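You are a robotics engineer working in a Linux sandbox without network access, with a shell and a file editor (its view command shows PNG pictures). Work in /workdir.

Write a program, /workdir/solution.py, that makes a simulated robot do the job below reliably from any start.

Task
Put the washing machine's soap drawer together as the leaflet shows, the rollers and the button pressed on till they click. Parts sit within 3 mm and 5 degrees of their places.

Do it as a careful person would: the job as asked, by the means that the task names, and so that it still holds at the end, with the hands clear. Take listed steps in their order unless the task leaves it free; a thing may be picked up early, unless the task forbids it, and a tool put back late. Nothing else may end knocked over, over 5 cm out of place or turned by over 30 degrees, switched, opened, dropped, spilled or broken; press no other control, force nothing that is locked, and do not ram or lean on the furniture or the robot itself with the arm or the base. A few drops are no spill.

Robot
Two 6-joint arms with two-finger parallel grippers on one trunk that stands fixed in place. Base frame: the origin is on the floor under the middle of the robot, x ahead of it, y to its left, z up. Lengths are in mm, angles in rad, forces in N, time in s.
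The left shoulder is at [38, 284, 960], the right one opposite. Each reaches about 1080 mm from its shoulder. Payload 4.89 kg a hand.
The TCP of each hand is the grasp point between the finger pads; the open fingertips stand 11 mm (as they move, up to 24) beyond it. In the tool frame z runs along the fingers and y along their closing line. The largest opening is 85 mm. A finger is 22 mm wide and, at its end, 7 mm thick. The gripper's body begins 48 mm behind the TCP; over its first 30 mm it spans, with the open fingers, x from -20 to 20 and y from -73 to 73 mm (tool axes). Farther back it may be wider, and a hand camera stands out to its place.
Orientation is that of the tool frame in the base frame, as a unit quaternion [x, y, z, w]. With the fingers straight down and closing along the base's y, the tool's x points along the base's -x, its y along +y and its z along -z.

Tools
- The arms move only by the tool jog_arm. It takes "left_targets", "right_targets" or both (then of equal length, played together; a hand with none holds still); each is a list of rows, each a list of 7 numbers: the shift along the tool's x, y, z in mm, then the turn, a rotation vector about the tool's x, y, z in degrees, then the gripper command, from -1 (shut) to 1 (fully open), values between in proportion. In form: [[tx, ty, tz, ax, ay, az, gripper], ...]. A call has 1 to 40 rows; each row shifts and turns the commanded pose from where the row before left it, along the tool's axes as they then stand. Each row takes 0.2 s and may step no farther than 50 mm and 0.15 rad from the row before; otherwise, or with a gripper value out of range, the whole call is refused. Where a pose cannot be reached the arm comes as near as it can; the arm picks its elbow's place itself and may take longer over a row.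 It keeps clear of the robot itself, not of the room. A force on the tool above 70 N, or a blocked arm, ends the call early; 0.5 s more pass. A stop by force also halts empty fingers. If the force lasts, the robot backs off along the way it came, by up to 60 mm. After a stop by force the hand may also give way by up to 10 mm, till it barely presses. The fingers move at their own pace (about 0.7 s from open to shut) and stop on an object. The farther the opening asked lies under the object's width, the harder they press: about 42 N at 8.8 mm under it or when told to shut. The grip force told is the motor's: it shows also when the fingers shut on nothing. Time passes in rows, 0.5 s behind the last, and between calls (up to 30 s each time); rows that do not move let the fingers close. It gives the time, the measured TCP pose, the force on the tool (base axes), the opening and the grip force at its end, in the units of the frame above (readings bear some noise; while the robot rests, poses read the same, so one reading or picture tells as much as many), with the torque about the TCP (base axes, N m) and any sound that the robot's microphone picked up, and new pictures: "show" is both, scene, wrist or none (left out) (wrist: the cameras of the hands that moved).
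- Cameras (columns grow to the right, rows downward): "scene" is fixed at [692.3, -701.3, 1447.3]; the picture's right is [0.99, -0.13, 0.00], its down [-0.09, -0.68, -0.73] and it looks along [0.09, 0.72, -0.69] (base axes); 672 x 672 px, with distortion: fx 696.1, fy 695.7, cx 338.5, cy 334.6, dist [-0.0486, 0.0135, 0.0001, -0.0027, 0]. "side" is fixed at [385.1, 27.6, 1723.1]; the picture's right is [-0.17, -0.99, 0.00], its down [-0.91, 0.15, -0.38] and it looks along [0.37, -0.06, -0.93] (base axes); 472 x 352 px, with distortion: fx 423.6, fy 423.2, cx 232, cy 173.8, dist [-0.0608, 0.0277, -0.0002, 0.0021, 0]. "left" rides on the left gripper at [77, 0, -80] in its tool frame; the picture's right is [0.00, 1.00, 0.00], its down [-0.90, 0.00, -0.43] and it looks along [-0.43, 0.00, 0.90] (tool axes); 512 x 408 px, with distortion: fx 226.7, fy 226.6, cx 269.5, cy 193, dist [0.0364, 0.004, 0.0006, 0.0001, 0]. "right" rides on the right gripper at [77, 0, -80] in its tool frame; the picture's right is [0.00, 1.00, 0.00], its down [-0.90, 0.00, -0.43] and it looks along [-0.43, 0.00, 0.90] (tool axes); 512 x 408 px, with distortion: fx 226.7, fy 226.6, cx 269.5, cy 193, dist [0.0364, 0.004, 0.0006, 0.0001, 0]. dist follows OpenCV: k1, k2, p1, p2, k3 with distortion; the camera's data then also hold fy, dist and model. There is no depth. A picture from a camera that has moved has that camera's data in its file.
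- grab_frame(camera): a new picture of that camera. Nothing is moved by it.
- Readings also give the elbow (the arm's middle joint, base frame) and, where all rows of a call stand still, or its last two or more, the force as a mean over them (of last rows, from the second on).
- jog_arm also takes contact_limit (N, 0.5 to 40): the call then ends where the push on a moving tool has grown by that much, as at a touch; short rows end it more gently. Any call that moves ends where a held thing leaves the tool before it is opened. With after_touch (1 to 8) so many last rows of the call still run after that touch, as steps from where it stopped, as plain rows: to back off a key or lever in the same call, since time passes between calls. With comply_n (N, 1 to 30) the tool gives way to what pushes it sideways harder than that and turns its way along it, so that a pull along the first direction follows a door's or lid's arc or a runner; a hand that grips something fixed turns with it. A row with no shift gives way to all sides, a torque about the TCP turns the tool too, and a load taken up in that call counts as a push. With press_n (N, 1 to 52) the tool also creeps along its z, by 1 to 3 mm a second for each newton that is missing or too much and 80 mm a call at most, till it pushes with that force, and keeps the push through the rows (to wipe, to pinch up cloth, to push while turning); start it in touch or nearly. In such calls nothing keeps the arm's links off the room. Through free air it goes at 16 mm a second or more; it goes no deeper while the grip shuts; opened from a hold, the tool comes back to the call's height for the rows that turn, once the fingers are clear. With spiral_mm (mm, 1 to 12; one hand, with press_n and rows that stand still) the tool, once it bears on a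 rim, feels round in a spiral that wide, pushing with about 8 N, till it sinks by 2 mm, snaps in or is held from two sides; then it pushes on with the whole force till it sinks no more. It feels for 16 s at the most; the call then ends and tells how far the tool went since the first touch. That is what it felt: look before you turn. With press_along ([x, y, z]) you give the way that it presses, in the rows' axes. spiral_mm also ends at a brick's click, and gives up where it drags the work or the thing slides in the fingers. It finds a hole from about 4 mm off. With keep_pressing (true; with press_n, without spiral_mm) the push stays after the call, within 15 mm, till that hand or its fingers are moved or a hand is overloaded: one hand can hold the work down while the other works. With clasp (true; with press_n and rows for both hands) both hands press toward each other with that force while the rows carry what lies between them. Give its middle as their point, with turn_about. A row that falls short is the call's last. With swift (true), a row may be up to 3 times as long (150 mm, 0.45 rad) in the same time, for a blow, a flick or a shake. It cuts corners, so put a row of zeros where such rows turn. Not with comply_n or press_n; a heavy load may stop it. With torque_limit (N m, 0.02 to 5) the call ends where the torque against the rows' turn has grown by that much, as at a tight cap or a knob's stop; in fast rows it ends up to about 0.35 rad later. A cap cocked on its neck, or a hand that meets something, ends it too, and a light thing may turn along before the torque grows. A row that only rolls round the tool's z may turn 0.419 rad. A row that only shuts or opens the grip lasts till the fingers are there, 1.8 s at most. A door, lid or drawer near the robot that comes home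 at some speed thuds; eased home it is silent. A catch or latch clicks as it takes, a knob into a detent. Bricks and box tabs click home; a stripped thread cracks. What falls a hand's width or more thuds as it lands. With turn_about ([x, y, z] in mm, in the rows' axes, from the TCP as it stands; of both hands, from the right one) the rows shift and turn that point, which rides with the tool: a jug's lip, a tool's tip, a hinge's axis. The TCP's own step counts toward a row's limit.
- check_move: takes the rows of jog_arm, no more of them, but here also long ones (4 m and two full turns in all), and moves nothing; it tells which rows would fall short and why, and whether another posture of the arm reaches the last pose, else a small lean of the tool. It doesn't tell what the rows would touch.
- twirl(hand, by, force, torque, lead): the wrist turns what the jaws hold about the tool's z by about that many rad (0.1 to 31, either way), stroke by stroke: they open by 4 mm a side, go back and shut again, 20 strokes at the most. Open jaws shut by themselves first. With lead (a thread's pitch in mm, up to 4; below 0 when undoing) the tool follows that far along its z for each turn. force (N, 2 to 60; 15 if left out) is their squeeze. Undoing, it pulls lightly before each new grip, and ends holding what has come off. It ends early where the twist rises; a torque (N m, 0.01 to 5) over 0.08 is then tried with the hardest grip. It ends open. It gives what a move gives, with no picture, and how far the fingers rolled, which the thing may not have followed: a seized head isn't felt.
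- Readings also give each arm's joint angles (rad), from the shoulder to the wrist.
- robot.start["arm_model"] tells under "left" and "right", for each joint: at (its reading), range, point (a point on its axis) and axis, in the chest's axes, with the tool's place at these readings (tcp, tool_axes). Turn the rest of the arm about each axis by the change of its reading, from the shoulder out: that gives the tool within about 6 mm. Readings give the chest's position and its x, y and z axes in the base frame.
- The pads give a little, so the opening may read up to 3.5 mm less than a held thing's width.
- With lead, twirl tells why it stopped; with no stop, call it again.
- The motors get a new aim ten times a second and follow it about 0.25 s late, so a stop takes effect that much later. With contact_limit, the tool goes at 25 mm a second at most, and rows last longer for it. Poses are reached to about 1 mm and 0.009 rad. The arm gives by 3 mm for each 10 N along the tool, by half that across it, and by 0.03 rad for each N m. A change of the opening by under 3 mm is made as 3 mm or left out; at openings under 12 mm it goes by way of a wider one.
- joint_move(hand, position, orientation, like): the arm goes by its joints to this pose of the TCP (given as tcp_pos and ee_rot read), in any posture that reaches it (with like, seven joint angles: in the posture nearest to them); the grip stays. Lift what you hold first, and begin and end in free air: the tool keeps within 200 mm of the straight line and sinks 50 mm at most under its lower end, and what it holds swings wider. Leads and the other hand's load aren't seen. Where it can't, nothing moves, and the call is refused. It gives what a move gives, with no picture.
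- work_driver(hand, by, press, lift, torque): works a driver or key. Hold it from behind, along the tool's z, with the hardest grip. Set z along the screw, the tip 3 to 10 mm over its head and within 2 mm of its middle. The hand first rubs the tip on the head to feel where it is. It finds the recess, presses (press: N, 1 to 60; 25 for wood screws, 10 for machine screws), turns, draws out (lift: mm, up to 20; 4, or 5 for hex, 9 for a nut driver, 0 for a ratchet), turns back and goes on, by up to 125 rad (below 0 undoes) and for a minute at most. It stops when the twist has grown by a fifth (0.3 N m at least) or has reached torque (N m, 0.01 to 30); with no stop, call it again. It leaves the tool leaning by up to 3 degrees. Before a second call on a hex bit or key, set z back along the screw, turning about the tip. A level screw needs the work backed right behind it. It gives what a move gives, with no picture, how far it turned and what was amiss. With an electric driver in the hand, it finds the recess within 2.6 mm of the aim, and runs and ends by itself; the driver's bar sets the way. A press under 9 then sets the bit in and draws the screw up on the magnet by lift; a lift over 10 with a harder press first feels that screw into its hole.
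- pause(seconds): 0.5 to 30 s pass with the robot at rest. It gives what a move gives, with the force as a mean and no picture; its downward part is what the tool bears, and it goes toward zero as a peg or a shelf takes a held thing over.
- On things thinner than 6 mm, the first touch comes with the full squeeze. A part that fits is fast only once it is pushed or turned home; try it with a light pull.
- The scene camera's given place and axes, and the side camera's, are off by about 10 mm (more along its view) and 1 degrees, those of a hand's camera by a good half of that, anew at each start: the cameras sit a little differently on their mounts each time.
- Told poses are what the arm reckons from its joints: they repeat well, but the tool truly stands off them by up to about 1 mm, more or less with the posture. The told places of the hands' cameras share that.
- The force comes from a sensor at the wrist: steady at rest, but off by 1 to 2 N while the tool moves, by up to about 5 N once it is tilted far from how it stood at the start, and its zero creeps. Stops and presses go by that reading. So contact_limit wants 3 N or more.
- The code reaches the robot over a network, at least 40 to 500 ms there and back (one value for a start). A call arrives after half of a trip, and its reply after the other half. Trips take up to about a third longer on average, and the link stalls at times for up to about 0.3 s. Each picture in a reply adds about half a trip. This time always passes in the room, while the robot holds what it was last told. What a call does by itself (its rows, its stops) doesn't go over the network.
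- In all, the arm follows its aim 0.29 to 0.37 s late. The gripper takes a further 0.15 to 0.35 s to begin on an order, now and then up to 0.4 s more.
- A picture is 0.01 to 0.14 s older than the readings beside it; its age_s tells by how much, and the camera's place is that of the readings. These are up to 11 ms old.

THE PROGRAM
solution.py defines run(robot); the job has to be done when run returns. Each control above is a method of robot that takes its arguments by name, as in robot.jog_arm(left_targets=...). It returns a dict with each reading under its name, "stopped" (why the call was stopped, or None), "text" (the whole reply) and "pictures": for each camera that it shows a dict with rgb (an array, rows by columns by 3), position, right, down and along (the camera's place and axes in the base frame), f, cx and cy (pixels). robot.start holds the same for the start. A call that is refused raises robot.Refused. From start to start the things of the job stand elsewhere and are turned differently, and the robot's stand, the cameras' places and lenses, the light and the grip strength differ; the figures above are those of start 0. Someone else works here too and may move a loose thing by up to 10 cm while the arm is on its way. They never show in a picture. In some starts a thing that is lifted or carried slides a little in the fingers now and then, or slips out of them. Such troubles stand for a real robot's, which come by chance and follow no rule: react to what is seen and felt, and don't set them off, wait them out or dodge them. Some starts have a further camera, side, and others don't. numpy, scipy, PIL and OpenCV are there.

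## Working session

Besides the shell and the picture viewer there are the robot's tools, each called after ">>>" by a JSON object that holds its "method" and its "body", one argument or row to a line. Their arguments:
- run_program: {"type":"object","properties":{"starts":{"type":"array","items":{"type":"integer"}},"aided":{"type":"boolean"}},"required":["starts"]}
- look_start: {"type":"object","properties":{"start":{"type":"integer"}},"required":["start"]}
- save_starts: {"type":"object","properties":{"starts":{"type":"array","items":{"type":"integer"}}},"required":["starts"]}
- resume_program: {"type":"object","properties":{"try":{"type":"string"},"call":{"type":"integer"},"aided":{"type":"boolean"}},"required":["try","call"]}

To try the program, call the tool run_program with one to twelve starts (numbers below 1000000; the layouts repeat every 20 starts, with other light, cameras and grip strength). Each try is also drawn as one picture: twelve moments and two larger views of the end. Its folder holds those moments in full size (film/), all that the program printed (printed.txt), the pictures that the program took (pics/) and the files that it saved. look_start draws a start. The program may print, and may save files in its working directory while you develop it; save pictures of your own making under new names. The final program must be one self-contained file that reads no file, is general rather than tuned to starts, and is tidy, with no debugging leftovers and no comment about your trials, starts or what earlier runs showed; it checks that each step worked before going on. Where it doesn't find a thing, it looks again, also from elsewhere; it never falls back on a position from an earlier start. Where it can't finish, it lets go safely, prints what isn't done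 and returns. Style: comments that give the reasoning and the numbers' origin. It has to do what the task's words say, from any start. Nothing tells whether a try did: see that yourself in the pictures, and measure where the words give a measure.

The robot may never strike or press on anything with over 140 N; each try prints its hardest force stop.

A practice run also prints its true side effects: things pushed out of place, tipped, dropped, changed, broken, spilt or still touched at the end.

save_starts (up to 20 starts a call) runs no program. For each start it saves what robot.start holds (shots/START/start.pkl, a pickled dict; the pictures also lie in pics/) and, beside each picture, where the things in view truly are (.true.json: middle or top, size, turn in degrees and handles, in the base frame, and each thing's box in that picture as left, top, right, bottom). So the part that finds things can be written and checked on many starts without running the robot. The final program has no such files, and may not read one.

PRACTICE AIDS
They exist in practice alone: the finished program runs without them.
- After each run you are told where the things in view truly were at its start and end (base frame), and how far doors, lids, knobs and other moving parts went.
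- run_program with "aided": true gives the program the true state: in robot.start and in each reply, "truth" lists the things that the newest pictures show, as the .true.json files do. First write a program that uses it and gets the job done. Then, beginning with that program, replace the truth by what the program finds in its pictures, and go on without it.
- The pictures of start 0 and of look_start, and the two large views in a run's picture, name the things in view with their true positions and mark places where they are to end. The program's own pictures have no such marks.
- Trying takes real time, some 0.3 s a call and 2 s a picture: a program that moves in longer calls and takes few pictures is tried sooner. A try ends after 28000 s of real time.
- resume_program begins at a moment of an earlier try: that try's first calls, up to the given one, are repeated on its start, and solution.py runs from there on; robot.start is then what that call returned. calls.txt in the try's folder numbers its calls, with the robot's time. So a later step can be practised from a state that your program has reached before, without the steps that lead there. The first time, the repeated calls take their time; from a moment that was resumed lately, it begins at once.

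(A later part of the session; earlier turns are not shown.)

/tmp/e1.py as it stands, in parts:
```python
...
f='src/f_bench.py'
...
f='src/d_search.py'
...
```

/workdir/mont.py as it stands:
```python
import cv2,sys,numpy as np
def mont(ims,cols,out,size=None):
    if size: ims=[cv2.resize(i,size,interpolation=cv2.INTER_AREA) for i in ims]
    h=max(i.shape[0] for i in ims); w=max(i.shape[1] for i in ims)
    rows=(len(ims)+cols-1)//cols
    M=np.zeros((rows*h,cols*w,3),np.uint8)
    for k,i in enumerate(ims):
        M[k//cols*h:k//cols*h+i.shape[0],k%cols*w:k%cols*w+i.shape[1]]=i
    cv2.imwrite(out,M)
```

>>> {"method": "run_program", "body": {
  "starts": [4001,4102,4203,4304,4405,4506,4607,4708,4809,4910,5011,5112],
  "aided": true
}}

```text
start 4001: the program ran to its end; ended at 698 s after 347 calls; force stops 0; side effects: none; picture: runs/028_start4001/film.png
truly, at the start (base frame, mm): soap drawer shell middle [695.0, 21.0, 765.0], turned -179.0 degrees; blue softener insert middle [824.0, 215.0, 766.0], turned -90.0 degrees; white siphon tube middle [666.0, 215.0, 774.0], turned -90.0 degrees; blue softener cover middle [736.0, 215.0, 750.0], turned -90.0 degrees; pink bleach insert middle [686.0, 407.0, 762.0], turned 83.0 degrees; white siphon tube middle [666.0, 305.0, 774.0], turned -90.0 degrees; pink bleach cover middle [795.0, 314.0, 750.0], turned 165.0 degrees; blue liquid flap middle [751.0, -281.0, 772.0], turned -94.0 degrees; grey prewash comb middle [758.0, -181.0, 772.0], turned -94.0 degrees; white front panel middle [823.0, -236.0, 778.0], turned -94.0 degrees; black guide roller middle [698.0, -167.0, 751.0], turned -94.0 degrees; black guide roller middle [691.0, -287.0, 751.0], turned -94.0 degrees; orange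 release button middle [694.0, -227.0, 752.0], turned -94.0 degrees; panel tray middle [754.0, -231.0, 749.0], turned -94.0 degrees; cup tray middle [750.0, 260.0, 746.0], turned -90.0 degrees
truly, at the end (base frame, mm): soap drawer shell middle [696.0, 21.0, 765.0], turned -178.0 degrees; blue softener insert middle [695.0, 70.0, 766.0], turned 2.0 degrees; white siphon tube middle [695.0, 70.0, 780.0], turned -87.0 degrees; blue softener cover middle [695.0, 70.0, 788.0], turned -178.0 degrees; pink bleach insert middle [697.0, -16.0, 766.0], turned 2.0 degrees; white siphon tube middle [698.0, -16.0, 780.0], turned -90.0 degrees; pink bleach cover middle [697.0, -17.0, 788.0], turned 2.0 degrees; blue liquid flap middle [747.0, -10.0, 772.0], turned 2.0 degrees; grey prewash comb middle [645.0, 38.0, 772.0], turned 2.0 degrees; white front panel middle [692.0, 135.0, 774.0], turned -178.0 degrees; black guide roller middle [606.0, -75.0, 770.0], turned -108.0 degrees; black guide roller middle [790.0, -69.0, 770.0], turned -97.0 degrees; orange release button middle [698.0, -69.0, 784.0], turned -4.0 degrees; cup tray middle [750.0, 260.0, 746.0], turned -90.0 degrees; panel tray middle [754.0, -231.0, 749.0], turned -94.0 degrees
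The soap drawer is put together.
real 1204 cpu 75 views 126

start 4102: the program ran to its end; ended at 677 s after 336 calls; force stops 0; side effects: none; picture: runs/028_start4102/film.png
truly, at the start (base frame, mm): soap drawer shell middle [751.0, -30.0, 765.0], turned -89.0 degrees; blue softener insert middle [830.0, 151.0, 766.0], turned -92.0 degrees; white siphon tube middle [672.0, 157.0, 774.0], turned -92.0 degrees; blue softener cover middle [742.0, 154.0, 750.0], turned -92.0 degrees; pink bleach insert middle [725.0, 374.0, 762.0], turned -38.0 degrees; white siphon tube middle [676.0, 247.0, 774.0], turned -92.0 degrees; pink bleach cover middle [899.0, 317.0, 747.0], turned 51.0 degrees; blue liquid flap middle [722.0, -329.0, 772.0], turned -92.0 degrees; grey prewash comb middle [726.0, -229.0, 772.0], turned -92.0 degrees; white front panel middle [793.0, -282.0, 778.0], turned -92.0 degrees; black guide roller middle [667.0, -217.0, 751.0], turned -92.0 degrees; black guide roller middle [662.0, -337.0, 751.0], turned -92.0 degrees; orange release button middle [664.0, -277.0, 752.0], turned -92.0 degrees; cup tray middle [758.0, 199.0, 746.0], turned -92.0 degrees; panel tray middle [724.0, -279.0, 749.0], turned -92.0 degrees
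truly, at the end (base frame, mm): soap drawer shell middle [753.0, -29.0, 765.0], turned -88.0 degrees; blue softener insert middle [704.0, -31.0, 766.0], turned -88.0 degrees; white siphon tube middle [791.0, -29.0, 780.0], turned -104.0 degrees; blue softener cover middle [704.0, -31.0, 788.0], turned -88.0 degrees; pink bleach insert middle [790.0, -29.0, 766.0], turned -88.0 degrees; white siphon tube middle [704.0, -32.0, 780.0], turned -124.0 degrees; pink bleach cover middle [790.0, -29.0, 788.0], turned -89.0 degrees; blue liquid flap middle [784.0, 22.0, 772.0], turned -88.0 degrees; grey prewash comb middle [737.0, -80.0, 772.0], turned -88.0 degrees; white front panel middle [640.0, -32.0, 774.0], turned -88.0 degrees; black guide roller middle [844.0, 65.0, 770.0], turned -135.0 degrees; black guide roller middle [849.0, -119.0, 770.0], turned -2.0 degrees; orange release button middle [843.0, -27.0, 784.0], turned -91.0 degrees; panel tray middle [724.0, -279.0, 749.0], turned -92.0 degrees; cup tray middle [758.0, 199.0, 746.0], turned -92.0 degrees
The soap drawer is put together.
real 1177 cpu 77 views 122

start 4203: the program ran to its end; ended at 679 s after 343 calls; force stops 0; side effects: none; picture: runs/028_start4203/film.png
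truly, at the start (base frame, mm): soap drawer shell middle [797.0, 29.0, 765.0], turned -88.0 degrees; blue softener insert middle [824.0, 215.0, 766.0], turned -90.0 degrees; white siphon tube middle [666.0, 215.0, 774.0], turned -90.0 degrees; blue softener cover middle [736.0, 215.0, 750.0], turned -90.0 degrees; pink bleach insert middle [768.0, 295.0, 766.0], turned 170.0 degrees; white siphon tube middle [666.0, 305.0, 774.0], turned -90.0 degrees; pink bleach cover middle [768.0, 423.0, 747.0], turned -65.0 degrees; blue liquid flap middle [780.0, -281.0, 772.0], turned -79.0 degrees; grey prewash comb middle [761.0, -182.0, 772.0], turned -79.0 degrees; white front panel middle [838.0, -219.0, 778.0], turned -79.0 degrees; black guide roller middle [700.0, -184.0, 751.0], turned -79.0 degrees; black guide roller middle [723.0, -302.0, 751.0], turned -79.0 degrees; orange release button middle [711.0, -243.0, 752.0], turned -79.0 degrees; cup tray middle [750.0, 260.0, 746.0], turned -90.0 degrees; panel tray middle [770.0, -231.0, 749.0], turned -79.0 degrees
truly, at the end (base frame, mm): soap drawer shell middle [797.0, 30.0, 765.0], turned -88.0 degrees; blue softener insert middle [748.0, 27.0, 766.0], turned -88.0 degrees; white siphon tube middle [748.0, 27.0, 780.0], turned -99.0 degrees; blue softener cover middle [748.0, 27.0, 788.0], turned -88.0 degrees; pink bleach insert middle [834.0, 31.0, 766.0], turned 92.0 degrees; white siphon tube middle [834.0, 31.0, 780.0], turned -100.0 degrees; pink bleach cover middle [834.0, 31.0, 788.0], turned -88.0 degrees; blue liquid flap middle [827.0, 81.0, 772.0], turned -88.0 degrees; grey prewash comb middle [782.0, -21.0, 772.0], turned -88.0 degrees; white front panel middle [684.0, 26.0, 774.0], turned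 -88.0 degrees; black guide roller middle [887.0, 125.0, 770.0], turned -137.0 degrees; black guide roller middle [894.0, -59.0, 770.0], turned 13.0 degrees; orange release button middle [887.0, 33.0, 784.0], turned -65.0 degrees; cup tray middle [750.0, 260.0, 746.0], turned -90.0 degrees; panel tray middle [770.0, -231.0, 749.0], turned -79.0 degrees
The soap drawer is put together.
real 1196 cpu 85 views 123

start 4304: the program ran to its end; ended at 712 s after 353 calls; force stops 0; side effects: none; picture: runs/028_start4304/film.png
truly, at the start (base frame, mm): soap drawer shell middle [749.0, 64.0, 765.0], turned 80.0 degrees; blue softener insert middle [874.0, 265.0, 766.0], turned -90.0 degrees; white siphon tube middle [716.0, 265.0, 774.0], turned -90.0 degrees; blue softener cover middle [786.0, 265.0, 750.0], turned -90.0 degrees; pink bleach insert middle [789.0, 463.0, 762.0], turned 123.0 degrees; white siphon tube middle [716.0, 355.0, 774.0], turned -90.0 degrees; pink bleach cover middle [786.0, 355.0, 750.0], turned -90.0 degrees; blue liquid flap middle [800.0, -230.0, 772.0], turned -90.0 degrees; grey prewash comb middle [800.0, -130.0, 772.0], turned -90.0 degrees; white front panel middle [869.0, -180.0, 778.0], turned -90.0 degrees; black guide roller middle [740.0, -120.0, 751.0], turned -90.0 degrees; black guide roller middle [740.0, -240.0, 751.0], turned -90.0 degrees; orange release button middle [740.0, -180.0, 752.0], turned -90.0 degrees; cup tray middle [800.0, 310.0, 746.0], turned -90.0 degrees; panel tray middle [800.0, -180.0, 749.0], turned -90.0 degrees
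truly, at the end (base frame, mm): soap drawer shell middle [752.0, 65.0, 765.0], turned 80.0 degrees; blue softener insert middle [802.0, 55.0, 766.0], turned -100.0 degrees; white siphon tube middle [717.0, 70.0, 780.0], turned -114.0 degrees; blue softener cover middle [802.0, 55.0, 789.0], turned -100.0 degrees; pink bleach insert middle [717.0, 71.0, 766.0], turned 80.0 degrees; white siphon tube middle [802.0, 55.0, 780.0], turned -100.0 degrees; pink bleach cover middle [717.0, 71.0, 788.0], turned -100.0 degrees; blue liquid flap middle [711.0, 21.0, 772.0], turned -100.0 degrees; grey prewash comb middle [778.0, 112.0, 772.0], turned -101.0 degrees; white front panel middle [863.0, 44.0, 774.0], turned 80.0 degrees; black guide roller middle [644.0, -9.0, 770.0], turned -25.0 degrees; black guide roller middle [677.0, 172.0, 770.0], turned -9.0 degrees; orange release button middle [663.0, 81.0, 784.0], turned -115.0 degrees; cup tray middle [800.0, 310.0, 746.0], turned -90.0 degrees
The soap drawer is put together.
real 1205 cpu 75 views 125

start 4405: the program ran to its end; ended at 903 s after 405 calls; force stops 0; side effects: none; picture: runs/028_start4405/film.png
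truly, at the start (base frame, mm): soap drawer shell middle [770.0, -84.0, 765.0], turned -97.0 degrees; blue softener insert middle [837.0, 112.0, 766.0], turned -87.0 degrees; white siphon tube middle [679.0, 104.0, 774.0], turned -87.0 degrees; blue softener cover middle [749.0, 108.0, 750.0], turned -87.0 degrees; pink bleach insert middle [848.0, 332.0, 762.0], turned 108.0 degrees; white siphon tube middle [675.0, 194.0, 774.0], turned -87.0 degrees; pink bleach cover middle [740.0, 303.0, 747.0], turned -34.0 degrees; blue liquid flap middle [714.0, -385.0, 772.0], turned -96.0 degrees; grey prewash comb middle [725.0, -286.0, 772.0], turned -96.0 degrees; white front panel middle [788.0, -342.0, 778.0], turned -96.0 degrees; black guide roller middle [666.0, -269.0, 751.0], turned -96.0 degrees; black guide roller middle [654.0, -389.0, 751.0], turned -96.0 degrees; orange release button middle [660.0, -329.0, 752.0], turned -96.0 degrees; cup tray middle [761.0, 153.0, 746.0], turned -87.0 degrees; panel tray middle [719.0, -335.0, 749.0], turned -96.0 degrees
truly, at the end (base frame, mm): soap drawer shell middle [773.0, -84.0, 765.0], turned -97.0 degrees; blue softener insert middle [724.0, -79.0, 766.0], turned -97.0 degrees; white siphon tube middle [810.0, -90.0, 780.0], turned -118.0 degrees; blue softener cover middle [724.0, -79.0, 788.0], turned -97.0 degrees; pink bleach insert middle [809.0, -89.0, 766.0], turned 83.0 degrees; white siphon tube middle [725.0, -79.0, 780.0], turned -100.0 degrees; pink bleach cover middle [809.0, -90.0, 788.0], turned -97.0 degrees; blue liquid flap middle [811.0, -39.0, 772.0], turned -97.0 degrees; grey prewash comb middle [749.0, -133.0, 772.0], turned -97.0 degrees; white front panel middle [660.0, -71.0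, 774.0], turned -97.0 degrees; black guide roller middle [876.0, -4.0, 770.0], turned -13.0 degrees; black guide roller middle [854.0, -187.0, 770.0], turned 1.0 degrees; orange release button middle [862.0, -95.0, 784.0], turned -100.0 degrees; panel tray middle [719.0, -335.0, 749.0], turned -96.0 degrees
pink cover: it is not where it was
pink cover: it is not where it was
pink cover: it is not where it was
pink cover: it is not where it was
pink cover: it is not where it was
pink cover: it is not where it was
pink cover: it is not where it was
pink cover: it is not where it was
The soap drawer is put together.
real 1423 cpu 131 views 184

start 4506: the program ran to its end; ended at 798 s after 360 calls; force stops 0; side effects: none; picture: runs/028_start4506/film.png
truly, at the start (base frame, mm): soap drawer shell middle [767.0, 37.0, 765.0], turned -89.0 degrees; blue softener insert middle [824.0, 215.0, 766.0], turned -90.0 degrees; white siphon tube middle [666.0, 215.0, 774.0], turned -90.0 degrees; blue softener cover middle [736.0, 215.0, 750.0], turned -90.0 degrees; pink bleach insert middle [747.0, 417.0, 762.0], turned 156.0 degrees; white siphon tube middle [666.0, 305.0, 774.0], turned -90.0 degrees; pink bleach cover middle [736.0, 305.0, 750.0], turned -90.0 degrees; blue liquid flap middle [777.0, -275.0, 772.0], turned -85.0 degrees; grey prewash comb middle [768.0, -176.0, 772.0], turned -85.0 degrees; white front panel middle [841.0, -220.0, 778.0], turned -85.0 degrees; black guide roller middle [707.0, -171.0, 751.0], turned -85.0 degrees; black guide roller middle [718.0, -291.0, 751.0], turned -85.0 degrees; orange release button middle [713.0, -231.0, 752.0], turned -85.0 degrees; cup tray middle [750.0, 260.0, 746.0], turned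 -90.0 degrees; panel tray middle [772.0, -226.0, 749.0], turned -85.0 degrees
truly, at the end (base frame, mm): soap drawer shell middle [769.0, 38.0, 765.0], turned -89.0 degrees; blue softener insert middle [720.0, 37.0, 766.0], turned -89.0 degrees; white siphon tube middle [720.0, 37.0, 780.0], turned -91.0 degrees; blue softener cover middle [719.0, 36.0, 788.0], turned -89.0 degrees; pink bleach insert middle [805.0, 38.0, 766.0], turned 91.0 degrees; white siphon tube middle [806.0, 38.0, 780.0], turned -102.0 degrees; pink bleach cover middle [806.0, 38.0, 788.0], turned -89.0 degrees; blue liquid flap middle [800.0, 90.0, 772.0], turned -89.0 degrees; grey prewash comb middle [752.0, -12.0, 772.0], turned -89.0 degrees; white front panel middle [655.0, 36.0, 774.0], turned -89.0 degrees; black guide roller middle [860.0, 132.0, 770.0], turned 51.0 degrees; black guide roller middle [864.0, -51.0, 770.0], turned 5.0 degrees; orange release button middle [859.0, 40.0, 784.0], turned -41.0 degrees; cup tray middle [750.0, 260.0, 746.0], turned -90.0 degrees; panel tray middle [772.0, -226.0, 749.0], turned -85.0 degrees
The soap drawer is put together.
real 1323 cpu 81 views 123

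start 4607: the program ran to its end; ended at 812 s after 351 calls; force stops 0; side effects: none; picture: runs/028_start4607/film.png
truly, at the start (base frame, mm): soap drawer shell middle [693.0, 26.0, 765.0], turned -94.0 degrees; blue softener insert middle [824.0, 215.0, 766.0], turned -90.0 degrees; white siphon tube middle [666.0, 215.0, 774.0], turned -90.0 degrees; blue softener cover middle [736.0, 215.0, 750.0], turned -90.0 degrees; pink bleach insert middle [755.0, 409.0, 762.0], turned 138.0 degrees; white siphon tube middle [666.0, 305.0, 774.0], turned -90.0 degrees; pink bleach cover middle [716.0, 312.0, 750.0], turned -3.0 degrees; blue liquid flap middle [738.0, -285.0, 772.0], turned -92.0 degrees; grey prewash comb middle [741.0, -185.0, 772.0], turned -92.0 degrees; white front panel middle [808.0, -237.0, 778.0], turned -92.0 degrees; black guide roller middle [682.0, -173.0, 751.0], turned -92.0 degrees; black guide roller middle [678.0, -293.0, 751.0], turned -92.0 degrees; orange release button middle [680.0, -233.0, 752.0], turned -92.0 degrees; panel tray middle [740.0, -235.0, 749.0], turned -92.0 degrees; cup tray middle [750.0, 260.0, 746.0], turned -90.0 degrees
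truly, at the end (base frame, mm): soap drawer shell middle [696.0, 26.0, 765.0], turned -94.0 degrees; blue softener insert middle [646.0, 28.0, 766.0], turned -94.0 degrees; white siphon tube middle [733.0, 23.0, 780.0], turned -111.0 degrees; blue softener cover middle [647.0, 28.0, 788.0], turned -94.0 degrees; pink bleach insert middle [733.0, 23.0, 766.0], turned 86.0 degrees; white siphon tube middle [647.0, 28.0, 780.0], turned -115.0 degrees; pink bleach cover middle [732.0, 23.0, 789.0], turned -93.0 degrees; blue liquid flap middle [731.0, 74.0, 772.0], turned -94.0 degrees; grey prewash comb middle [675.0, -23.0, 772.0], turned -93.0 degrees; white front panel middle [582.0, 33.0, 774.0], turned -94.0 degrees; black guide roller middle [794.0, 112.0, 770.0], turned 25.0 degrees; black guide roller middle [783.0, -72.0, 770.0], turned -6.0 degrees; orange release button middle [786.0, 20.0, 784.0], turned -96.0 degrees; cup tray middle [750.0, 260.0, 746.0], turned -90.0 degrees; panel tray middle [740.0, -235.0, 749.0], turned -92.0 degrees
The soap drawer is put together.
real 1333 cpu 75 views 125

start 4708: the program ran to its end; ended at 689 s after 340 calls; force stops 0; side effects: none; picture: runs/028_start4708/film.png
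truly, at the start (base frame, mm): soap drawer shell middle [789.0, 69.0, 765.0], turned -89.0 degrees; blue softener insert middle [831.0, 270.0, 766.0], turned -87.0 degrees; white siphon tube middle [673.0, 261.0, 774.0], turned -87.0 degrees; blue softener cover middle [743.0, 265.0, 750.0], turned -87.0 degrees; pink bleach insert middle [843.0, 449.0, 762.0], turned 105.0 degrees; white siphon tube middle [668.0, 351.0, 774.0], turned -87.0 degrees; pink bleach cover middle [785.0, 342.0, 750.0], turned -150.0 degrees; blue liquid flap middle [750.0, -230.0, 772.0], turned -90.0 degrees; grey prewash comb middle [750.0, -130.0, 772.0], turned -90.0 degrees; white front panel middle [819.0, -180.0, 778.0], turned -90.0 degrees; black guide roller middle [690.0, -120.0, 751.0], turned -90.0 degrees; black guide roller middle [690.0, -240.0, 751.0], turned -90.0 degrees; orange release button middle [690.0, -180.0, 752.0], turned -90.0 degrees; cup tray middle [754.0, 311.0, 746.0], turned -87.0 degrees; panel tray middle [750.0, -180.0, 749.0], turned -90.0 degrees
truly, at the end (base frame, mm): soap drawer shell middle [791.0, 70.0, 765.0], turned -89.0 degrees; blue softener insert middle [742.0, 68.0, 766.0], turned -89.0 degrees; white siphon tube middle [742.0, 68.0, 780.0], turned -108.0 degrees; blue softener cover middle [742.0, 68.0, 788.0], turned -89.0 degrees; pink bleach insert middle [828.0, 69.0, 766.0], turned 91.0 degrees; white siphon tube middle [829.0, 69.0, 780.0], turned -110.0 degrees; pink bleach cover middle [828.0, 69.0, 788.0], turned -90.0 degrees; blue liquid flap middle [822.0, 121.0, 772.0], turned -89.0 degrees; grey prewash comb middle [774.0, 19.0, 772.0], turned -89.0 degrees; white front panel middle [677.0, 68.0, 774.0], turned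 -89.0 degrees; black guide roller middle [883.0, 163.0, 770.0], turned 32.0 degrees; black guide roller middle [885.0, -21.0, 770.0], turned -2.0 degrees; orange release button middle [881.0, 71.0, 784.0], turned -59.0 degrees; cup tray middle [754.0, 311.0, 746.0], turned -87.0 degrees
The soap drawer is put together.
real 1181 cpu 82 views 124

start 4809: the program ran to its end; ended at 823 s after 372 calls; force stops 0; side effects: none; picture: runs/028_start4809/film.png
truly, at the start (base frame, mm): soap drawer shell middle [853.0, -31.0, 765.0], turned -95.0 degrees; blue softener insert middle [894.0, 166.0, 766.0], turned -97.0 degrees; white siphon tube middle [737.0, 185.0, 774.0], turned -97.0 degrees; blue softener cover middle [806.0, 177.0, 750.0], turned -97.0 degrees; pink bleach insert middle [887.0, 263.0, 766.0], turned -115.0 degrees; white siphon tube middle [747.0, 274.0, 774.0], turned -97.0 degrees; pink bleach cover middle [830.0, 348.0, 749.0], turned -78.0 degrees; blue liquid flap middle [878.0, -330.0, 772.0], turned -88.0 degrees; grey prewash comb middle [874.0, -230.0, 772.0], turned -88.0 degrees; white front panel middle [945.0, -277.0, 778.0], turned -88.0 degrees; black guide roller middle [814.0, -222.0, 751.0], turned -88.0 degrees; black guide roller middle [819.0, -342.0, 751.0], turned -88.0 degrees; orange release button middle [816.0, -282.0, 752.0], turned -88.0 degrees; cup tray middle [826.0, 220.0, 746.0], turned -97.0 degrees; panel tray middle [876.0, -280.0, 749.0], turned -88.0 degrees
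truly, at the end (base frame, mm): soap drawer shell middle [814.0, -31.0, 765.0], turned -94.0 degrees; blue softener insert middle [764.0, -28.0, 766.0], turned -94.0 degrees; white siphon tube middle [851.0, -35.0, 780.0], turned -123.0 degrees; blue softener cover middle [764.0, -29.0, 788.0], turned -95.0 degrees; pink bleach insert middle [850.0, -35.0, 766.0], turned -94.0 degrees; white siphon tube middle [765.0, -29.0, 780.0], turned -121.0 degrees; pink bleach cover middle [850.0, -34.0, 788.0], turned -94.0 degrees; blue liquid flap middle [849.0, 16.0, 772.0], turned -94.0 degrees; grey prewash comb middle [793.0, -80.0, 772.0], turned -94.0 degrees; white front panel middle [700.0, -23.0, 774.0], turned -94.0 degrees; black guide roller middle [913.0, 54.0, 770.0], turned -136.0 degrees; black guide roller middle [900.0, -130.0, 770.0], turned 178.0 degrees; orange release button middle [903.0, -38.0, 784.0], turned -77.0 degrees
The soap drawer is put together.
real 1407 cpu 128 views 132

start 4910: the program ran to its end; ended at 972 s after 444 calls; force stops 0; side effects: none; picture: runs/028_start4910/film.png
truly, at the start (base frame, mm): soap drawer shell middle [756.0, -33.0, 765.0], turned 98.0 degrees; blue softener insert middle [874.0, 165.0, 766.0], turned -90.0 degrees; white siphon tube middle [716.0, 165.0, 774.0], turned -90.0 degrees; blue softener cover middle [786.0, 165.0, 750.0], turned -90.0 degrees; pink bleach insert middle [792.0, 371.0, 762.0], turned -143.0 degrees; white siphon tube middle [716.0, 255.0, 774.0], turned -90.0 degrees; pink bleach cover middle [824.0, 245.0, 750.0], turned -42.0 degrees; blue liquid flap middle [787.0, -331.0, 772.0], turned -91.0 degrees; grey prewash comb middle [788.0,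 -231.0, 772.0], turned -91.0 degrees; white front panel middle [856.0, -281.0, 778.0], turned -91.0 degrees; black guide roller middle [728.0, -220.0, 751.0], turned -91.0 degrees; black guide roller middle [727.0, -340.0, 751.0], turned -91.0 degrees; orange release button middle [727.0, -280.0, 752.0], turned -91.0 degrees; cup tray middle [800.0, 210.0, 746.0], turned -90.0 degrees; panel tray middle [787.0, -281.0, 749.0], turned -91.0 degrees
truly, at the end (base frame, mm): soap drawer shell middle [756.0, -32.0, 765.0], turned 99.0 degrees; blue softener insert middle [806.0, -26.0, 766.0], turned -81.0 degrees; white siphon tube middle [722.0, -38.0, 780.0], turned -95.0 degrees; blue softener cover middle [806.0, -25.0, 788.0], turned -81.0 degrees; pink bleach insert middle [721.0, -38.0, 766.0], turned 99.0 degrees; white siphon tube middle [807.0, -25.0, 780.0], turned -115.0 degrees; pink bleach cover middle [721.0, -38.0, 788.0], turned -81.0 degrees; blue liquid flap middle [732.0, -87.0, 772.0], turned -81.0 degrees; grey prewash comb middle [767.0, 21.0, 772.0], turned -81.0 degrees; white front panel middle [868.0, -15.0, 774.0], turned 99.0 degrees; black guide roller middle [678.0, -137.0, 770.0], turned -173.0 degrees; black guide roller middle [650.0, 45.0, 770.0], turned -12.0 degrees; orange release button middle [667.0, -46.0, 784.0], turned -79.0 degrees; panel tray middle [787.0, -281.0, 749.0], turned -91.0 degrees
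tube in the pink insert: it is not where it was
tube in the pink insert: it is not where it was
tube in the pink insert: it is not where it was
tube in the pink insert: it is not where it was
tube in the pink insert: it is not where it was
tube in the pink insert: it is not where it was
tube in the pink insert: it is not where it was
tube in the pink insert: it is not where it was
tube in the blue insert: it is not where it was
tube in the blue insert: it is not where it was
tube in the blue insert: it is not where it was
The soap drawer is put together.
real 1498 cpu 131 views 204

start 5011: the program ran to its end; ended at 698 s after 316 calls; force stops 0; side effects: none; picture: runs/028_start5011/film.png
truly, at the start (base frame, mm): soap drawer shell middle [732.0, -16.0, 765.0], turned -91.0 degrees; blue softener insert middle [824.0, 165.0, 766.0], turned -90.0 degrees; white siphon tube middle [666.0, 165.0, 774.0], turned -90.0 degrees; blue softener cover middle [736.0, 165.0, 750.0], turned -90.0 degrees; pink bleach insert middle [729.0, 241.0, 766.0], turned -17.0 degrees; white siphon tube middle [666.0, 255.0, 774.0], turned -90.0 degrees; pink bleach cover middle [797.0, 381.0, 747.0], turned -40.0 degrees; blue liquid flap middle [720.0, -330.0, 772.0], turned -82.0 degrees; grey prewash comb middle [707.0, -231.0, 772.0], turned -82.0 degrees; white front panel middle [781.0, -272.0, 778.0], turned -82.0 degrees; black guide roller middle [646.0, -229.0, 751.0], turned -82.0 degrees; black guide roller middle [662.0, -348.0, 751.0], turned -82.0 degrees; orange release button middle [654.0, -289.0, 752.0], turned -82.0 degrees; panel tray middle [713.0, -281.0, 749.0], turned -82.0 degrees; cup tray middle [750.0, 210.0, 746.0],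 turned -90.0 degrees
truly, at the end (base frame, mm): soap drawer shell middle [731.0, -15.0, 765.0], turned -91.0 degrees; blue softener insert middle [682.0, -15.0, 766.0], turned -91.0 degrees; white siphon tube middle [768.0, -16.0, 780.0], turned -93.0 degrees; blue softener cover middle [682.0, -15.0, 788.0], turned -92.0 degrees; pink bleach insert middle [768.0, -16.0, 766.0], turned -91.0 degrees; white siphon tube middle [682.0, -14.0, 780.0], turned -99.0 degrees; pink bleach cover middle [768.0, -16.0, 788.0], turned -91.0 degrees; blue liquid flap middle [764.0, 36.0, 772.0], turned -91.0 degrees; grey prewash comb middle [712.0, -64.0, 772.0], turned -91.0 degrees; white front panel middle [618.0, -13.0, 774.0], turned -91.0 degrees; black guide roller middle [826.0, 75.0, 770.0], turned -138.0 degrees; black guide roller middle [822.0, -109.0, 770.0], turned 16.0 degrees; orange release button middle [821.0, -16.0, 784.0], turned -85.0 degrees; panel tray middle [713.0, -281.0, 749.0], turned -82.0 degrees; cup tray middle [750.0, 210.0, 746.0], turned -90.0 degrees
The soap drawer is put together.
real 1134 cpu 77 views 120

start 5112: the program ran to its end; ended at 796 s after 326 calls; force stops 0; side effects: none; picture: runs/028_start5112/film.png
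truly, at the start (base frame, mm): soap drawer shell middle [729.0, 17.0, 765.0], turned -91.0 degrees; blue softener insert middle [814.0, 219.0, 766.0], turned -86.0 degrees; white siphon tube middle [656.0, 208.0, 774.0], turned -86.0 degrees; blue softener cover middle [726.0, 213.0, 750.0], turned -86.0 degrees; pink bleach insert middle [807.0, 309.0, 766.0], turned -86.0 degrees; white siphon tube middle [650.0, 298.0, 774.0], turned -86.0 degrees; pink bleach cover middle [731.0, 322.0, 750.0], turned -4.0 degrees; blue liquid flap middle [759.0, -283.0, 772.0], turned -82.0 degrees; grey prewash comb middle [746.0, -184.0, 772.0], turned -82.0 degrees; white front panel middle [821.0, -225.0, 778.0], turned -82.0 degrees; black guide roller middle [685.0, -182.0, 751.0], turned -82.0 degrees; black guide roller middle [701.0, -301.0, 751.0], turned -82.0 degrees; orange release button middle [693.0, -242.0, 752.0], turned -82.0 degrees; panel tray middle [753.0, -234.0, 749.0], turned -82.0 degrees; cup tray middle [737.0, 259.0, 746.0], turned -86.0 degrees
truly, at the end (base frame, mm): soap drawer shell middle [731.0, 17.0, 765.0], turned -91.0 degrees; blue softener insert middle [681.0, 17.0, 766.0], turned -91.0 degrees; white siphon tube middle [682.0, 17.0, 780.0], turned -97.0 degrees; blue softener cover middle [681.0, 18.0, 788.0], turned -90.0 degrees; pink bleach insert middle [767.0, 17.0, 766.0], turned -91.0 degrees; white siphon tube middle [768.0, 17.0, 780.0], turned -98.0 degrees; pink bleach cover middle [768.0, 17.0, 788.0], turned -91.0 degrees; blue liquid flap middle [764.0, 68.0, 772.0], turned -91.0 degrees; grey prewash comb middle [712.0, -32.0, 772.0], turned -91.0 degrees; white front panel middle [617.0, 20.0, 774.0], turned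 -91.0 degrees; black guide roller middle [825.0, 108.0, 770.0], turned -141.0 degrees; black guide roller middle [822.0, -76.0, 770.0], turned 20.0 degrees; orange release button middle [821.0, 16.0, 784.0], turned -79.0 degrees; cup tray middle [737.0, 259.0, 746.0], turned -86.0 degrees; panel tray middle [753.0, -234.0, 749.0], turned -82.0 degrees
The soap drawer is put together.
real 1296 cpu 78 views 120
```

```bash
cd /workdir && sed -n '/checkpoint .* pink cover/,/checkpoint .* blue cover/p' runs/028_start4405/log.txt | grep -v "push <" | cut -c1-180 | head -34; echo; sed -n '/checkpoint .* tube in the pink/,/checkpoint .* pink cover/p' runs/028_start4910/log.txt | grep -E "confirm|look for|====|find tube" | cut -c1-170 | head -44; ls runs/028_start4910/pics | head -3; ls runs/028_start4910/pics | wc -l
```

```text
[53] checkpoint 131 pink cover
[53] ===== pink cover left 3.87 <-2.5 0.0 27.6 yaw 0.0 lean [ 0. -8.]> None
[54] confirm 0.31 0.90 150 <740.66 302.91 739.66 yaw 56.04 rv [-0. -0.]>
[54] TROUBLE pink cover it is not where it was
[58] look for pink cover ((0.69 0.91 0.42 602 <740.39 303.04 740.07 yaw 55.92 rv [-0. -0.]>) (0.26 0.45 0.33 620 <733.11 292.26 739.95 yaw 55.98 rv [-0. -0.]>))
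[58] ===== pink cover left 3.85 <-2.5 0.0 27.6 yaw 0.0 lean [ 0. -8.]> None
[59] confirm 0.30 0.95 150 <740.26 303.18 739.98 yaw 56.12 rv [-0.  0.]>
[59] TROUBLE pink cover it is not where it was
[63] look for pink cover ((0.79 0.92 0.47 602 <740.47 302.97 739.75 yaw 55.99 rv [-0. -0.]>) (0.29 0.45 0.37 620 <733.17 292.24 739.70 yaw 55.90 rv [-0. -0.]>))
[63] ===== pink cover left 3.85 <-2.5 0.0 27.6 yaw 0.0 lean [ 0. -8.]> None
[64] confirm 0.29 0.97 150 <740.42 303.06 739.94 yaw 56.00 rv [-0. -0.]>
[64] TROUBLE pink cover it is not where it was
[68] look for pink cover ((0.50 0.90 0.31 602 <740.26 303.12 740.37 yaw 56.00 rv [-0.  0.]>) (0.21 0.47 0.26 620 <733.11 292.50 740.27 yaw 56.02 rv [0. 0.]>))
[68] ===== pink cover left 3.85 <-2.5 0.0 27.6 yaw 0.0 lean [ 0. -8.]> None
[69] confirm 0.29 0.97 150 <740.41 303.07 739.85 yaw 56.13 rv [-0.  0.]>
[69] TROUBLE pink cover it is not where it was
[73] look for pink cover ((0.59 0.94 0.34 601 <740.43 303.11 739.62 yaw 55.95 rv [0. 0.]>) (0.22 0.46 0.27 620 <733.02 292.27 740.07 yaw 56.17 rv [-0.  0.]>))
[73] ===== pink cover left 3.85 <-2.5 0.0 27.6 yaw 0.0 lean [ 0. -8.]> None
[74] confirm 0.27 0.89 150 <740.63 303.72 739.24 yaw 56.35 rv [0. 0.]>
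[74] TROUBLE pink cover it is not where it was
[78] look for pink cover ((0.48 0.90 0.29 602 <740.31 303.07 740.24 yaw 55.99 rv [-0.  0.]>) (0.19 0.46 0.23 602 <741.92 294.76 740.70 yaw 145.77 rv [ 0. -0.]>))
[88] find panel ((0.69 0.89 0.92 646 <787.36 -342.77 745.42 yaw -5.84 rv [ 0.   -0.01]>) (0.54 0.71 0.84 657 <788.56 -330.89 745.66 yaw -5.89 rv [-0.01 -0.  ]>))
[88] find flap ((0.80 0.80 0.70 490 <715.15 -386.21 743.92 yaw -3.56 rv [-0.   -0.02]>) (0.38 0.39 0.55 450 <715.03 -374.31 740.99 yaw 8.04 rv [-0.    0.01]>))
[88] find pink cover ((0.41 0.92 0.24 823 <740.46 303.15 739.67 yaw 56.18 rv [ 0. -0.]>) (0.14 0.46 0.17 818 <728.47 284.81 739.71 yaw 57.14 rv [0. 0.]>))
[88] find blue cover ((0.88 0.88 0.86 846 <749.54 108.01 744.03 yaw 2.62 rv [-0. -0.]>) (0.38 0.40 0.57 805 <738.15 107.52 743.82 yaw 2.70 rv [0. 0.]>))
[88] find button ((0.68 0.77 0.48 273 <659.86 -329.18 745.25 yaw 0.20 rv [-0. -0.]>) (0.10 0.32 0.19 273 <657.12 -314.37 743.66 yaw 0.30 rv [-0. -0.]>))
[88] find comb ((0.71 0.78 0.79 699 <724.51 -286.48 744.88 yaw 174.50 rv [-0.01 -0.01]>) (0.12 0.45 0.16 243 <570.65 255.48 739.09 yaw -0.95 rv [-0. -0.]>))
[88] find left roller ((0.81 0.81 0.85 356 <665.82 -270.37 743.91 yaw 0.13 rv [-0. -0.]>) (0.80 0.80 0.78 196 <653.72 -389.39 744.80 yaw -1.22 rv [-0. -0.]>))
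[88] find right roller ((0.80 0.80 0.78 196 <653.72 -389.39 744.80 yaw -1.22 rv [-0. -0.]>) (0.47 0.53 0.56 427 <995.86 74.84 744.51 yaw -0.17 rv [3.88 6.27]>))
[88] ===== pink cover left 3.85 <-2.5 0.0 27.6 yaw 0.0 lean [ 0. -8.]> None
[89] confirm 0.73 0.88 150 <740.33 303.69 739.71 yaw 56.22 rv [ 0. -0.]>
[90] confirm 0.36 0.95 167 <740.30 303.34 740.19 yaw 55.91 rv [ 0.01 -0.  ]>
[90] TROUBLE pink cover it is not where it was
[94] look for pink cover ((0.63 0.91 0.38 601 <740.35 303.04 739.84 yaw 56.02 rv [-0.  0.]>) (0.25 0.46 0.31 620 <733.09 292.28 739.85 yaw 56.10 rv [-0. -0.]>))

[42] ===== tube in the pink insert left 0.72 <-0.0 0.0 68.0 yaw 0.0 lean [ 0. -0.]> None
[43] confirm 0.35 0.54 76 <716.08 164.92 744.94 yaw 1.38 rv [-0.  0.]>
[47] look for tube in the pink insert ((0.50 0.73 0.98 473 <716.24 164.96 744.50 yaw -0.07 rv [ 0.01 -0.01]>) (0.30 0.40 0.87 111 <615.63 109.53 740.16 yaw 0.02 rv [-2.9 
[47] ===== tube in the pink insert left 0.72 <-0.0 0.0 68.0 yaw 0.0 lean [ 0. -0.]> None
[48] confirm 0.38 0.58 76 <716.46 164.77 745.09 yaw -0.08 rv [ 0.   -0.01]>
[52] look for tube in the pink insert ((0.52 0.75 0.98 473 <716.40 165.04 744.21 yaw -0.29 rv [ 0.   -0.01]>) (0.23 0.31 0.75 124 <616.25 223.88 746.48 yaw 0.09 rv [2.99 
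[52] ===== tube in the pink insert left 0.72 <-0.0 0.0 68.0 yaw 0.0 lean [ 0. -0.]> None
[53] confirm 0.39 0.58 76 <716.41 165.07 744.86 yaw -0.30 rv [ 0.   -0.01]>
[57] look for tube in the pink insert ((0.50 0.73 0.98 473 <716.14 165.01 744.63 yaw -3.07 rv [ 0.   -0.01]>) (0.30 0.40 0.78 115 <615.98 215.88 746.63 yaw 0.13 rv [-4.46
[67] find tube in the pink insert ((0.59 0.79 0.98 620 <716.30 164.92 744.61 yaw -4.64 rv [-0.  0.]>) (0.59 0.83 0.95 541 <716.27 255.02 744.81 yaw -0.06 rv [ 0. -0.]>))
[67] find tube in the blue insert ((0.59 0.83 0.95 541 <716.27 255.02 744.81 yaw -0.06 rv [ 0. -0.]>) (0.27 0.40 1.00 137 <608.17 -455.80 739.75 yaw -0.44 rv [ 3.32 -5.59
[67] ===== tube in the pink insert left 0.72 <-0.0 0.0 68.0 yaw 0.0 lean [ 0. -0.]> None
[68] confirm 0.36 0.56 77 <716.30 164.96 745.07 yaw -4.76 rv [-0. -0.]>
[72] look for tube in the pink insert ((0.52 0.75 0.99 473 <716.30 164.94 744.51 yaw -2.12 rv [-0.   -0.01]>) (0.26 0.36 0.87 112 <614.11 215.87 742.05 yaw 0.04 rv [-5.4 
[72] ===== tube in the pink insert left 0.72 <-0.0 0.0 68.0 yaw 0.0 lean [ 0. -0.]> None
[73] confirm 0.40 0.60 75 <716.28 165.22 745.19 yaw -2.12 rv [-0.   -0.01]>
[77] look for tube in the pink insert ((0.51 0.74 0.98 473 <716.34 164.96 744.02 yaw -2.84 rv [-0.   -0.01]>) (0.23 0.32 0.79 117 <615.52 241.23 743.09 yaw -0.04 rv [1.26
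[77] ===== tube in the pink insert left 0.72 <-0.0 0.0 68.0 yaw 0.0 lean [ 0. -0.]> None
[78] confirm 0.39 0.57 77 <716.09 165.10 744.78 yaw -2.89 rv [-0.   -0.01]>
[82] look for tube in the pink insert ((0.51 0.74 0.98 473 <716.24 164.94 744.55 yaw -2.66 rv [ 0. -0.]>) (0.24 0.32 0.84 115 <615.87 111.68 741.57 yaw -0.02 rv [-0.94  4
[82] ===== tube in the pink insert left 0.72 <-0.0 0.0 68.0 yaw 0.0 lean [ 0. -0.]> None
[83] confirm 0.37 0.57 77 <716.24 165.06 744.98 yaw -2.80 rv [ 0.   -0.01]>
[87] look for tube in the pink insert ((0.52 0.74 0.98 473 <716.22 165.10 744.62 yaw 2.19 rv [ 0.   -0.01]>) (0.23 0.34 0.99 125 <613.65 141.29 741.39 yaw -0.39 rv [5.92 
[87] ===== tube in the pink insert left 0.72 <-0.0 0.0 68.0 yaw 0.0 lean [ 0. -0.]> None
[88] confirm 0.37 0.57 76 <716.11 165.15 744.95 yaw 2.17 rv [ 0.   -0.01]>
[92] look for tube in the pink insert ((0.52 0.75 0.98 474 <716.36 165.00 744.36 yaw -1.72 rv [-0.   -0.01]>) (0.24 0.32 0.86 117 <615.59 110.98 740.37 yaw -0.05 rv [-1.5
[92] ===== tube in the pink insert left 0.72 <-0.0 0.0 68.0 yaw 0.0 lean [ 0. -0.]> None
[93] confirm 0.42 0.64 76 <716.09 165.17 744.93 yaw -1.71 rv [-0.   -0.01]>
[94] confirm 0.61 0.89 136 <715.77 165.01 745.61 yaw -1.41 rv [-0.   -0.02]>
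[99] ===== tube in the blue insert left 1.05 <-0.0 0.0 68.0 yaw 0.0 lean [ 0. -0.]> None
[100] confirm 0.37 0.57 76 <716.25 254.86 745.23 yaw -0.06 rv [ 0.   -0.01]>
[104] look for tube in the blue insert ((0.52 0.77 0.98 473 <716.61 254.98 744.33 yaw -3.41 rv [-0.   -0.01]>) (0.23 0.32 0.87 114 <616.75 180.75 743.10 yaw 0.13 rv [-1.3
[104] ===== tube in the blue insert left 1.05 <-0.0 0.0 68.0 yaw 0.0 lean [ 0. -0.]> None
[105] confirm 0.39 0.59 76 <716.30 255.03 744.66 yaw -3.40 rv [-0.   -0.01]>
[109] look for tube in the blue insert ((0.51 0.75 0.98 473 <716.31 255.17 744.61 yaw 2.53 rv [ 0.01 -0.  ]>) (0.27 0.37 0.82 115 <617.37 180.57 744.15 yaw 0.08 rv [-1.38
[109] ===== tube in the blue insert left 1.05 <-0.0 0.0 68.0 yaw 0.0 lean [ 0. -0.]> None
[110] confirm 0.42 0.62 76 <716.17 255.20 745.13 yaw 2.52 rv [ 0.01 -0.01]>
[114] look for tube in the blue insert ((0.50 0.73 0.98 473 <716.26 254.88 744.38 yaw -4.24 rv [ 0. -0.]>) (0.24 0.32 0.77 125 <617.68 199.18 744.04 yaw 0.02 rv [-2.28  3
[124] find tube in the blue insert ((0.58 0.80 0.94 508 <716.53 255.04 744.60 yaw 0.43 rv [-0. -0.]>) (0.29 0.44 1.00 273 <606.31 22.77 749.28 yaw 0.35 rv [ 6.78 -6.72]>)
[124] ===== tube in the blue insert left 1.05 <-0.0 0.0 68.0 yaw 0.0 lean [ 0. -0.]> None
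[125] confirm 0.44 0.62 76 <716.31 255.08 745.11 yaw 0.43 rv [-0.   -0.01]>
[126] confirm 0.57 0.88 136 <715.88 254.89 745.13 yaw 1.94 rv [-0.   -0.01]>
000_left.json
000_left.png
000_right.json
416
```

```bash
cd /workdir && ls runs/028_start4405/pics | grep png | tr '\n' ' ' | cut -c1-1500; echo; cat runs/028_start4405/pics/$(ls runs/028_start4405/pics | grep 'left.json' | sed -n 30p) | head -c 900; ls -d runs/*/pics
```

```text
000_left.png 000_right.png 000_scene.png 000_side.png 002_left.png 003_left.png 005_left.png 006_left.png 007_left.png 009_left.png 011_left.png 012_left.png 013_left.png 015_left.png 016_left.png 018_left.png 020_left.png 023_right.png 024_right.png 025_right.png 027_right.png 028_right.png 029_right.png 031_right.png 032_right.png 033_right.png 035_right.png 036_right.png 038_right.png 040_right.png 043_left.png 044_left.png 050_left.png 051_left.png 053_left.png 077_left.png 078_left.png 079_left.png 081_left.png 086_left.png 087_left.png 089_left.png 110_left.png 111_left.png 114_right.png 115_right.png 121_right.png 122_right.png 123_right.png 134_right.png 135_right.png 138_left.png 139_left.png 144_left.png 145_left.png 147_left.png 158_left.png 159_left.png 160_left.png 161_left.png 162_left.png 163_left.png 165_left.png 166_left.png 167_left.png 168_left.png 169_left.png 170_left.png 172_left.png 173_left.png 174_left.png 175_left.png 176_left.png 177_left.png 179_left.png 180_left.png 181_left.png 182_left.png 183_left.png 184_left.png 185_left.png 187_left.png 188_left.png 189_left.png 190_left.png 191_left.png 192_left.png 193_left.png 196_right.png 197_right.png 198_right.png 199_right.png 200_right.png 203_left.png 204_left.png 206_left.png 207_left.png 208_left.png 209_left.png 210_left.png 211_left.png 213_left.png 214_left.png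 215_left.png 216_left.png 217_left.png 218_left.png 219_left.png 220_left.png 223_right.png 224_right.png 225_right.png 226_right.png 

{"position": [598.1, 205.7, 917.1], "right": [0.1453, 0.9894, -0.0016], "down": [0.893, -0.1305, 0.4307], "along": [0.4259, -0.064, -0.9025], "f": 226.7, "cx": 269.5, "cy": 193.0, "fy": 226.6, "dist": [0.0364, 0.004, 0.0006, 0.0001, 0], "model": "radial", "age_s": 0.074}runs/002_start2/pics
runs/024_start3115/pics
runs/025_start3115/pics
runs/026_start201/pics
runs/026_start205/pics
runs/026_start207/pics
runs/026_start210/pics
runs/028_start4001/pics
runs/028_start4102/pics
runs/028_start4203/pics
runs/028_start4304/pics
runs/028_start4405/pics
runs/028_start4506/pics
runs/028_start4607/pics
runs/028_start4708/pics
runs/028_start4809/pics
runs/028_start4910/pics
runs/028_start5011/pics
runs/028_start5112/pics
```

```bash
cd /workdir && cat > pv.py <<'EOF'
import glob,cv2,sys,json,numpy as np
from mont import mont
def files(run): return [f for f in sorted(glob.glob(f'/workdir/runs/{run}/pics/*.png'),key=lambda f:int(f.split('/')[-1].split('_')[0])) if not f.split('/')[-1].startswith('000')]
if __name__=='__main__':
    ims=[]
    for a in sys.argv[1:]:
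        run,i=a.split(':');f=files(glob.glob(f'/workdir/runs/*{run}')[-1].split('/')[-1])[int(i)]
        ims.append(np.ascontiguousarray(cv2.imread(f)[::-1,::-1]))
    mont(ims,3,'/workdir/v/a.png')
EOF
python3 pv.py 4405:54 4405:56 4405:89 4910:43 4910:94 4910:45
```

```text
(no output)
```

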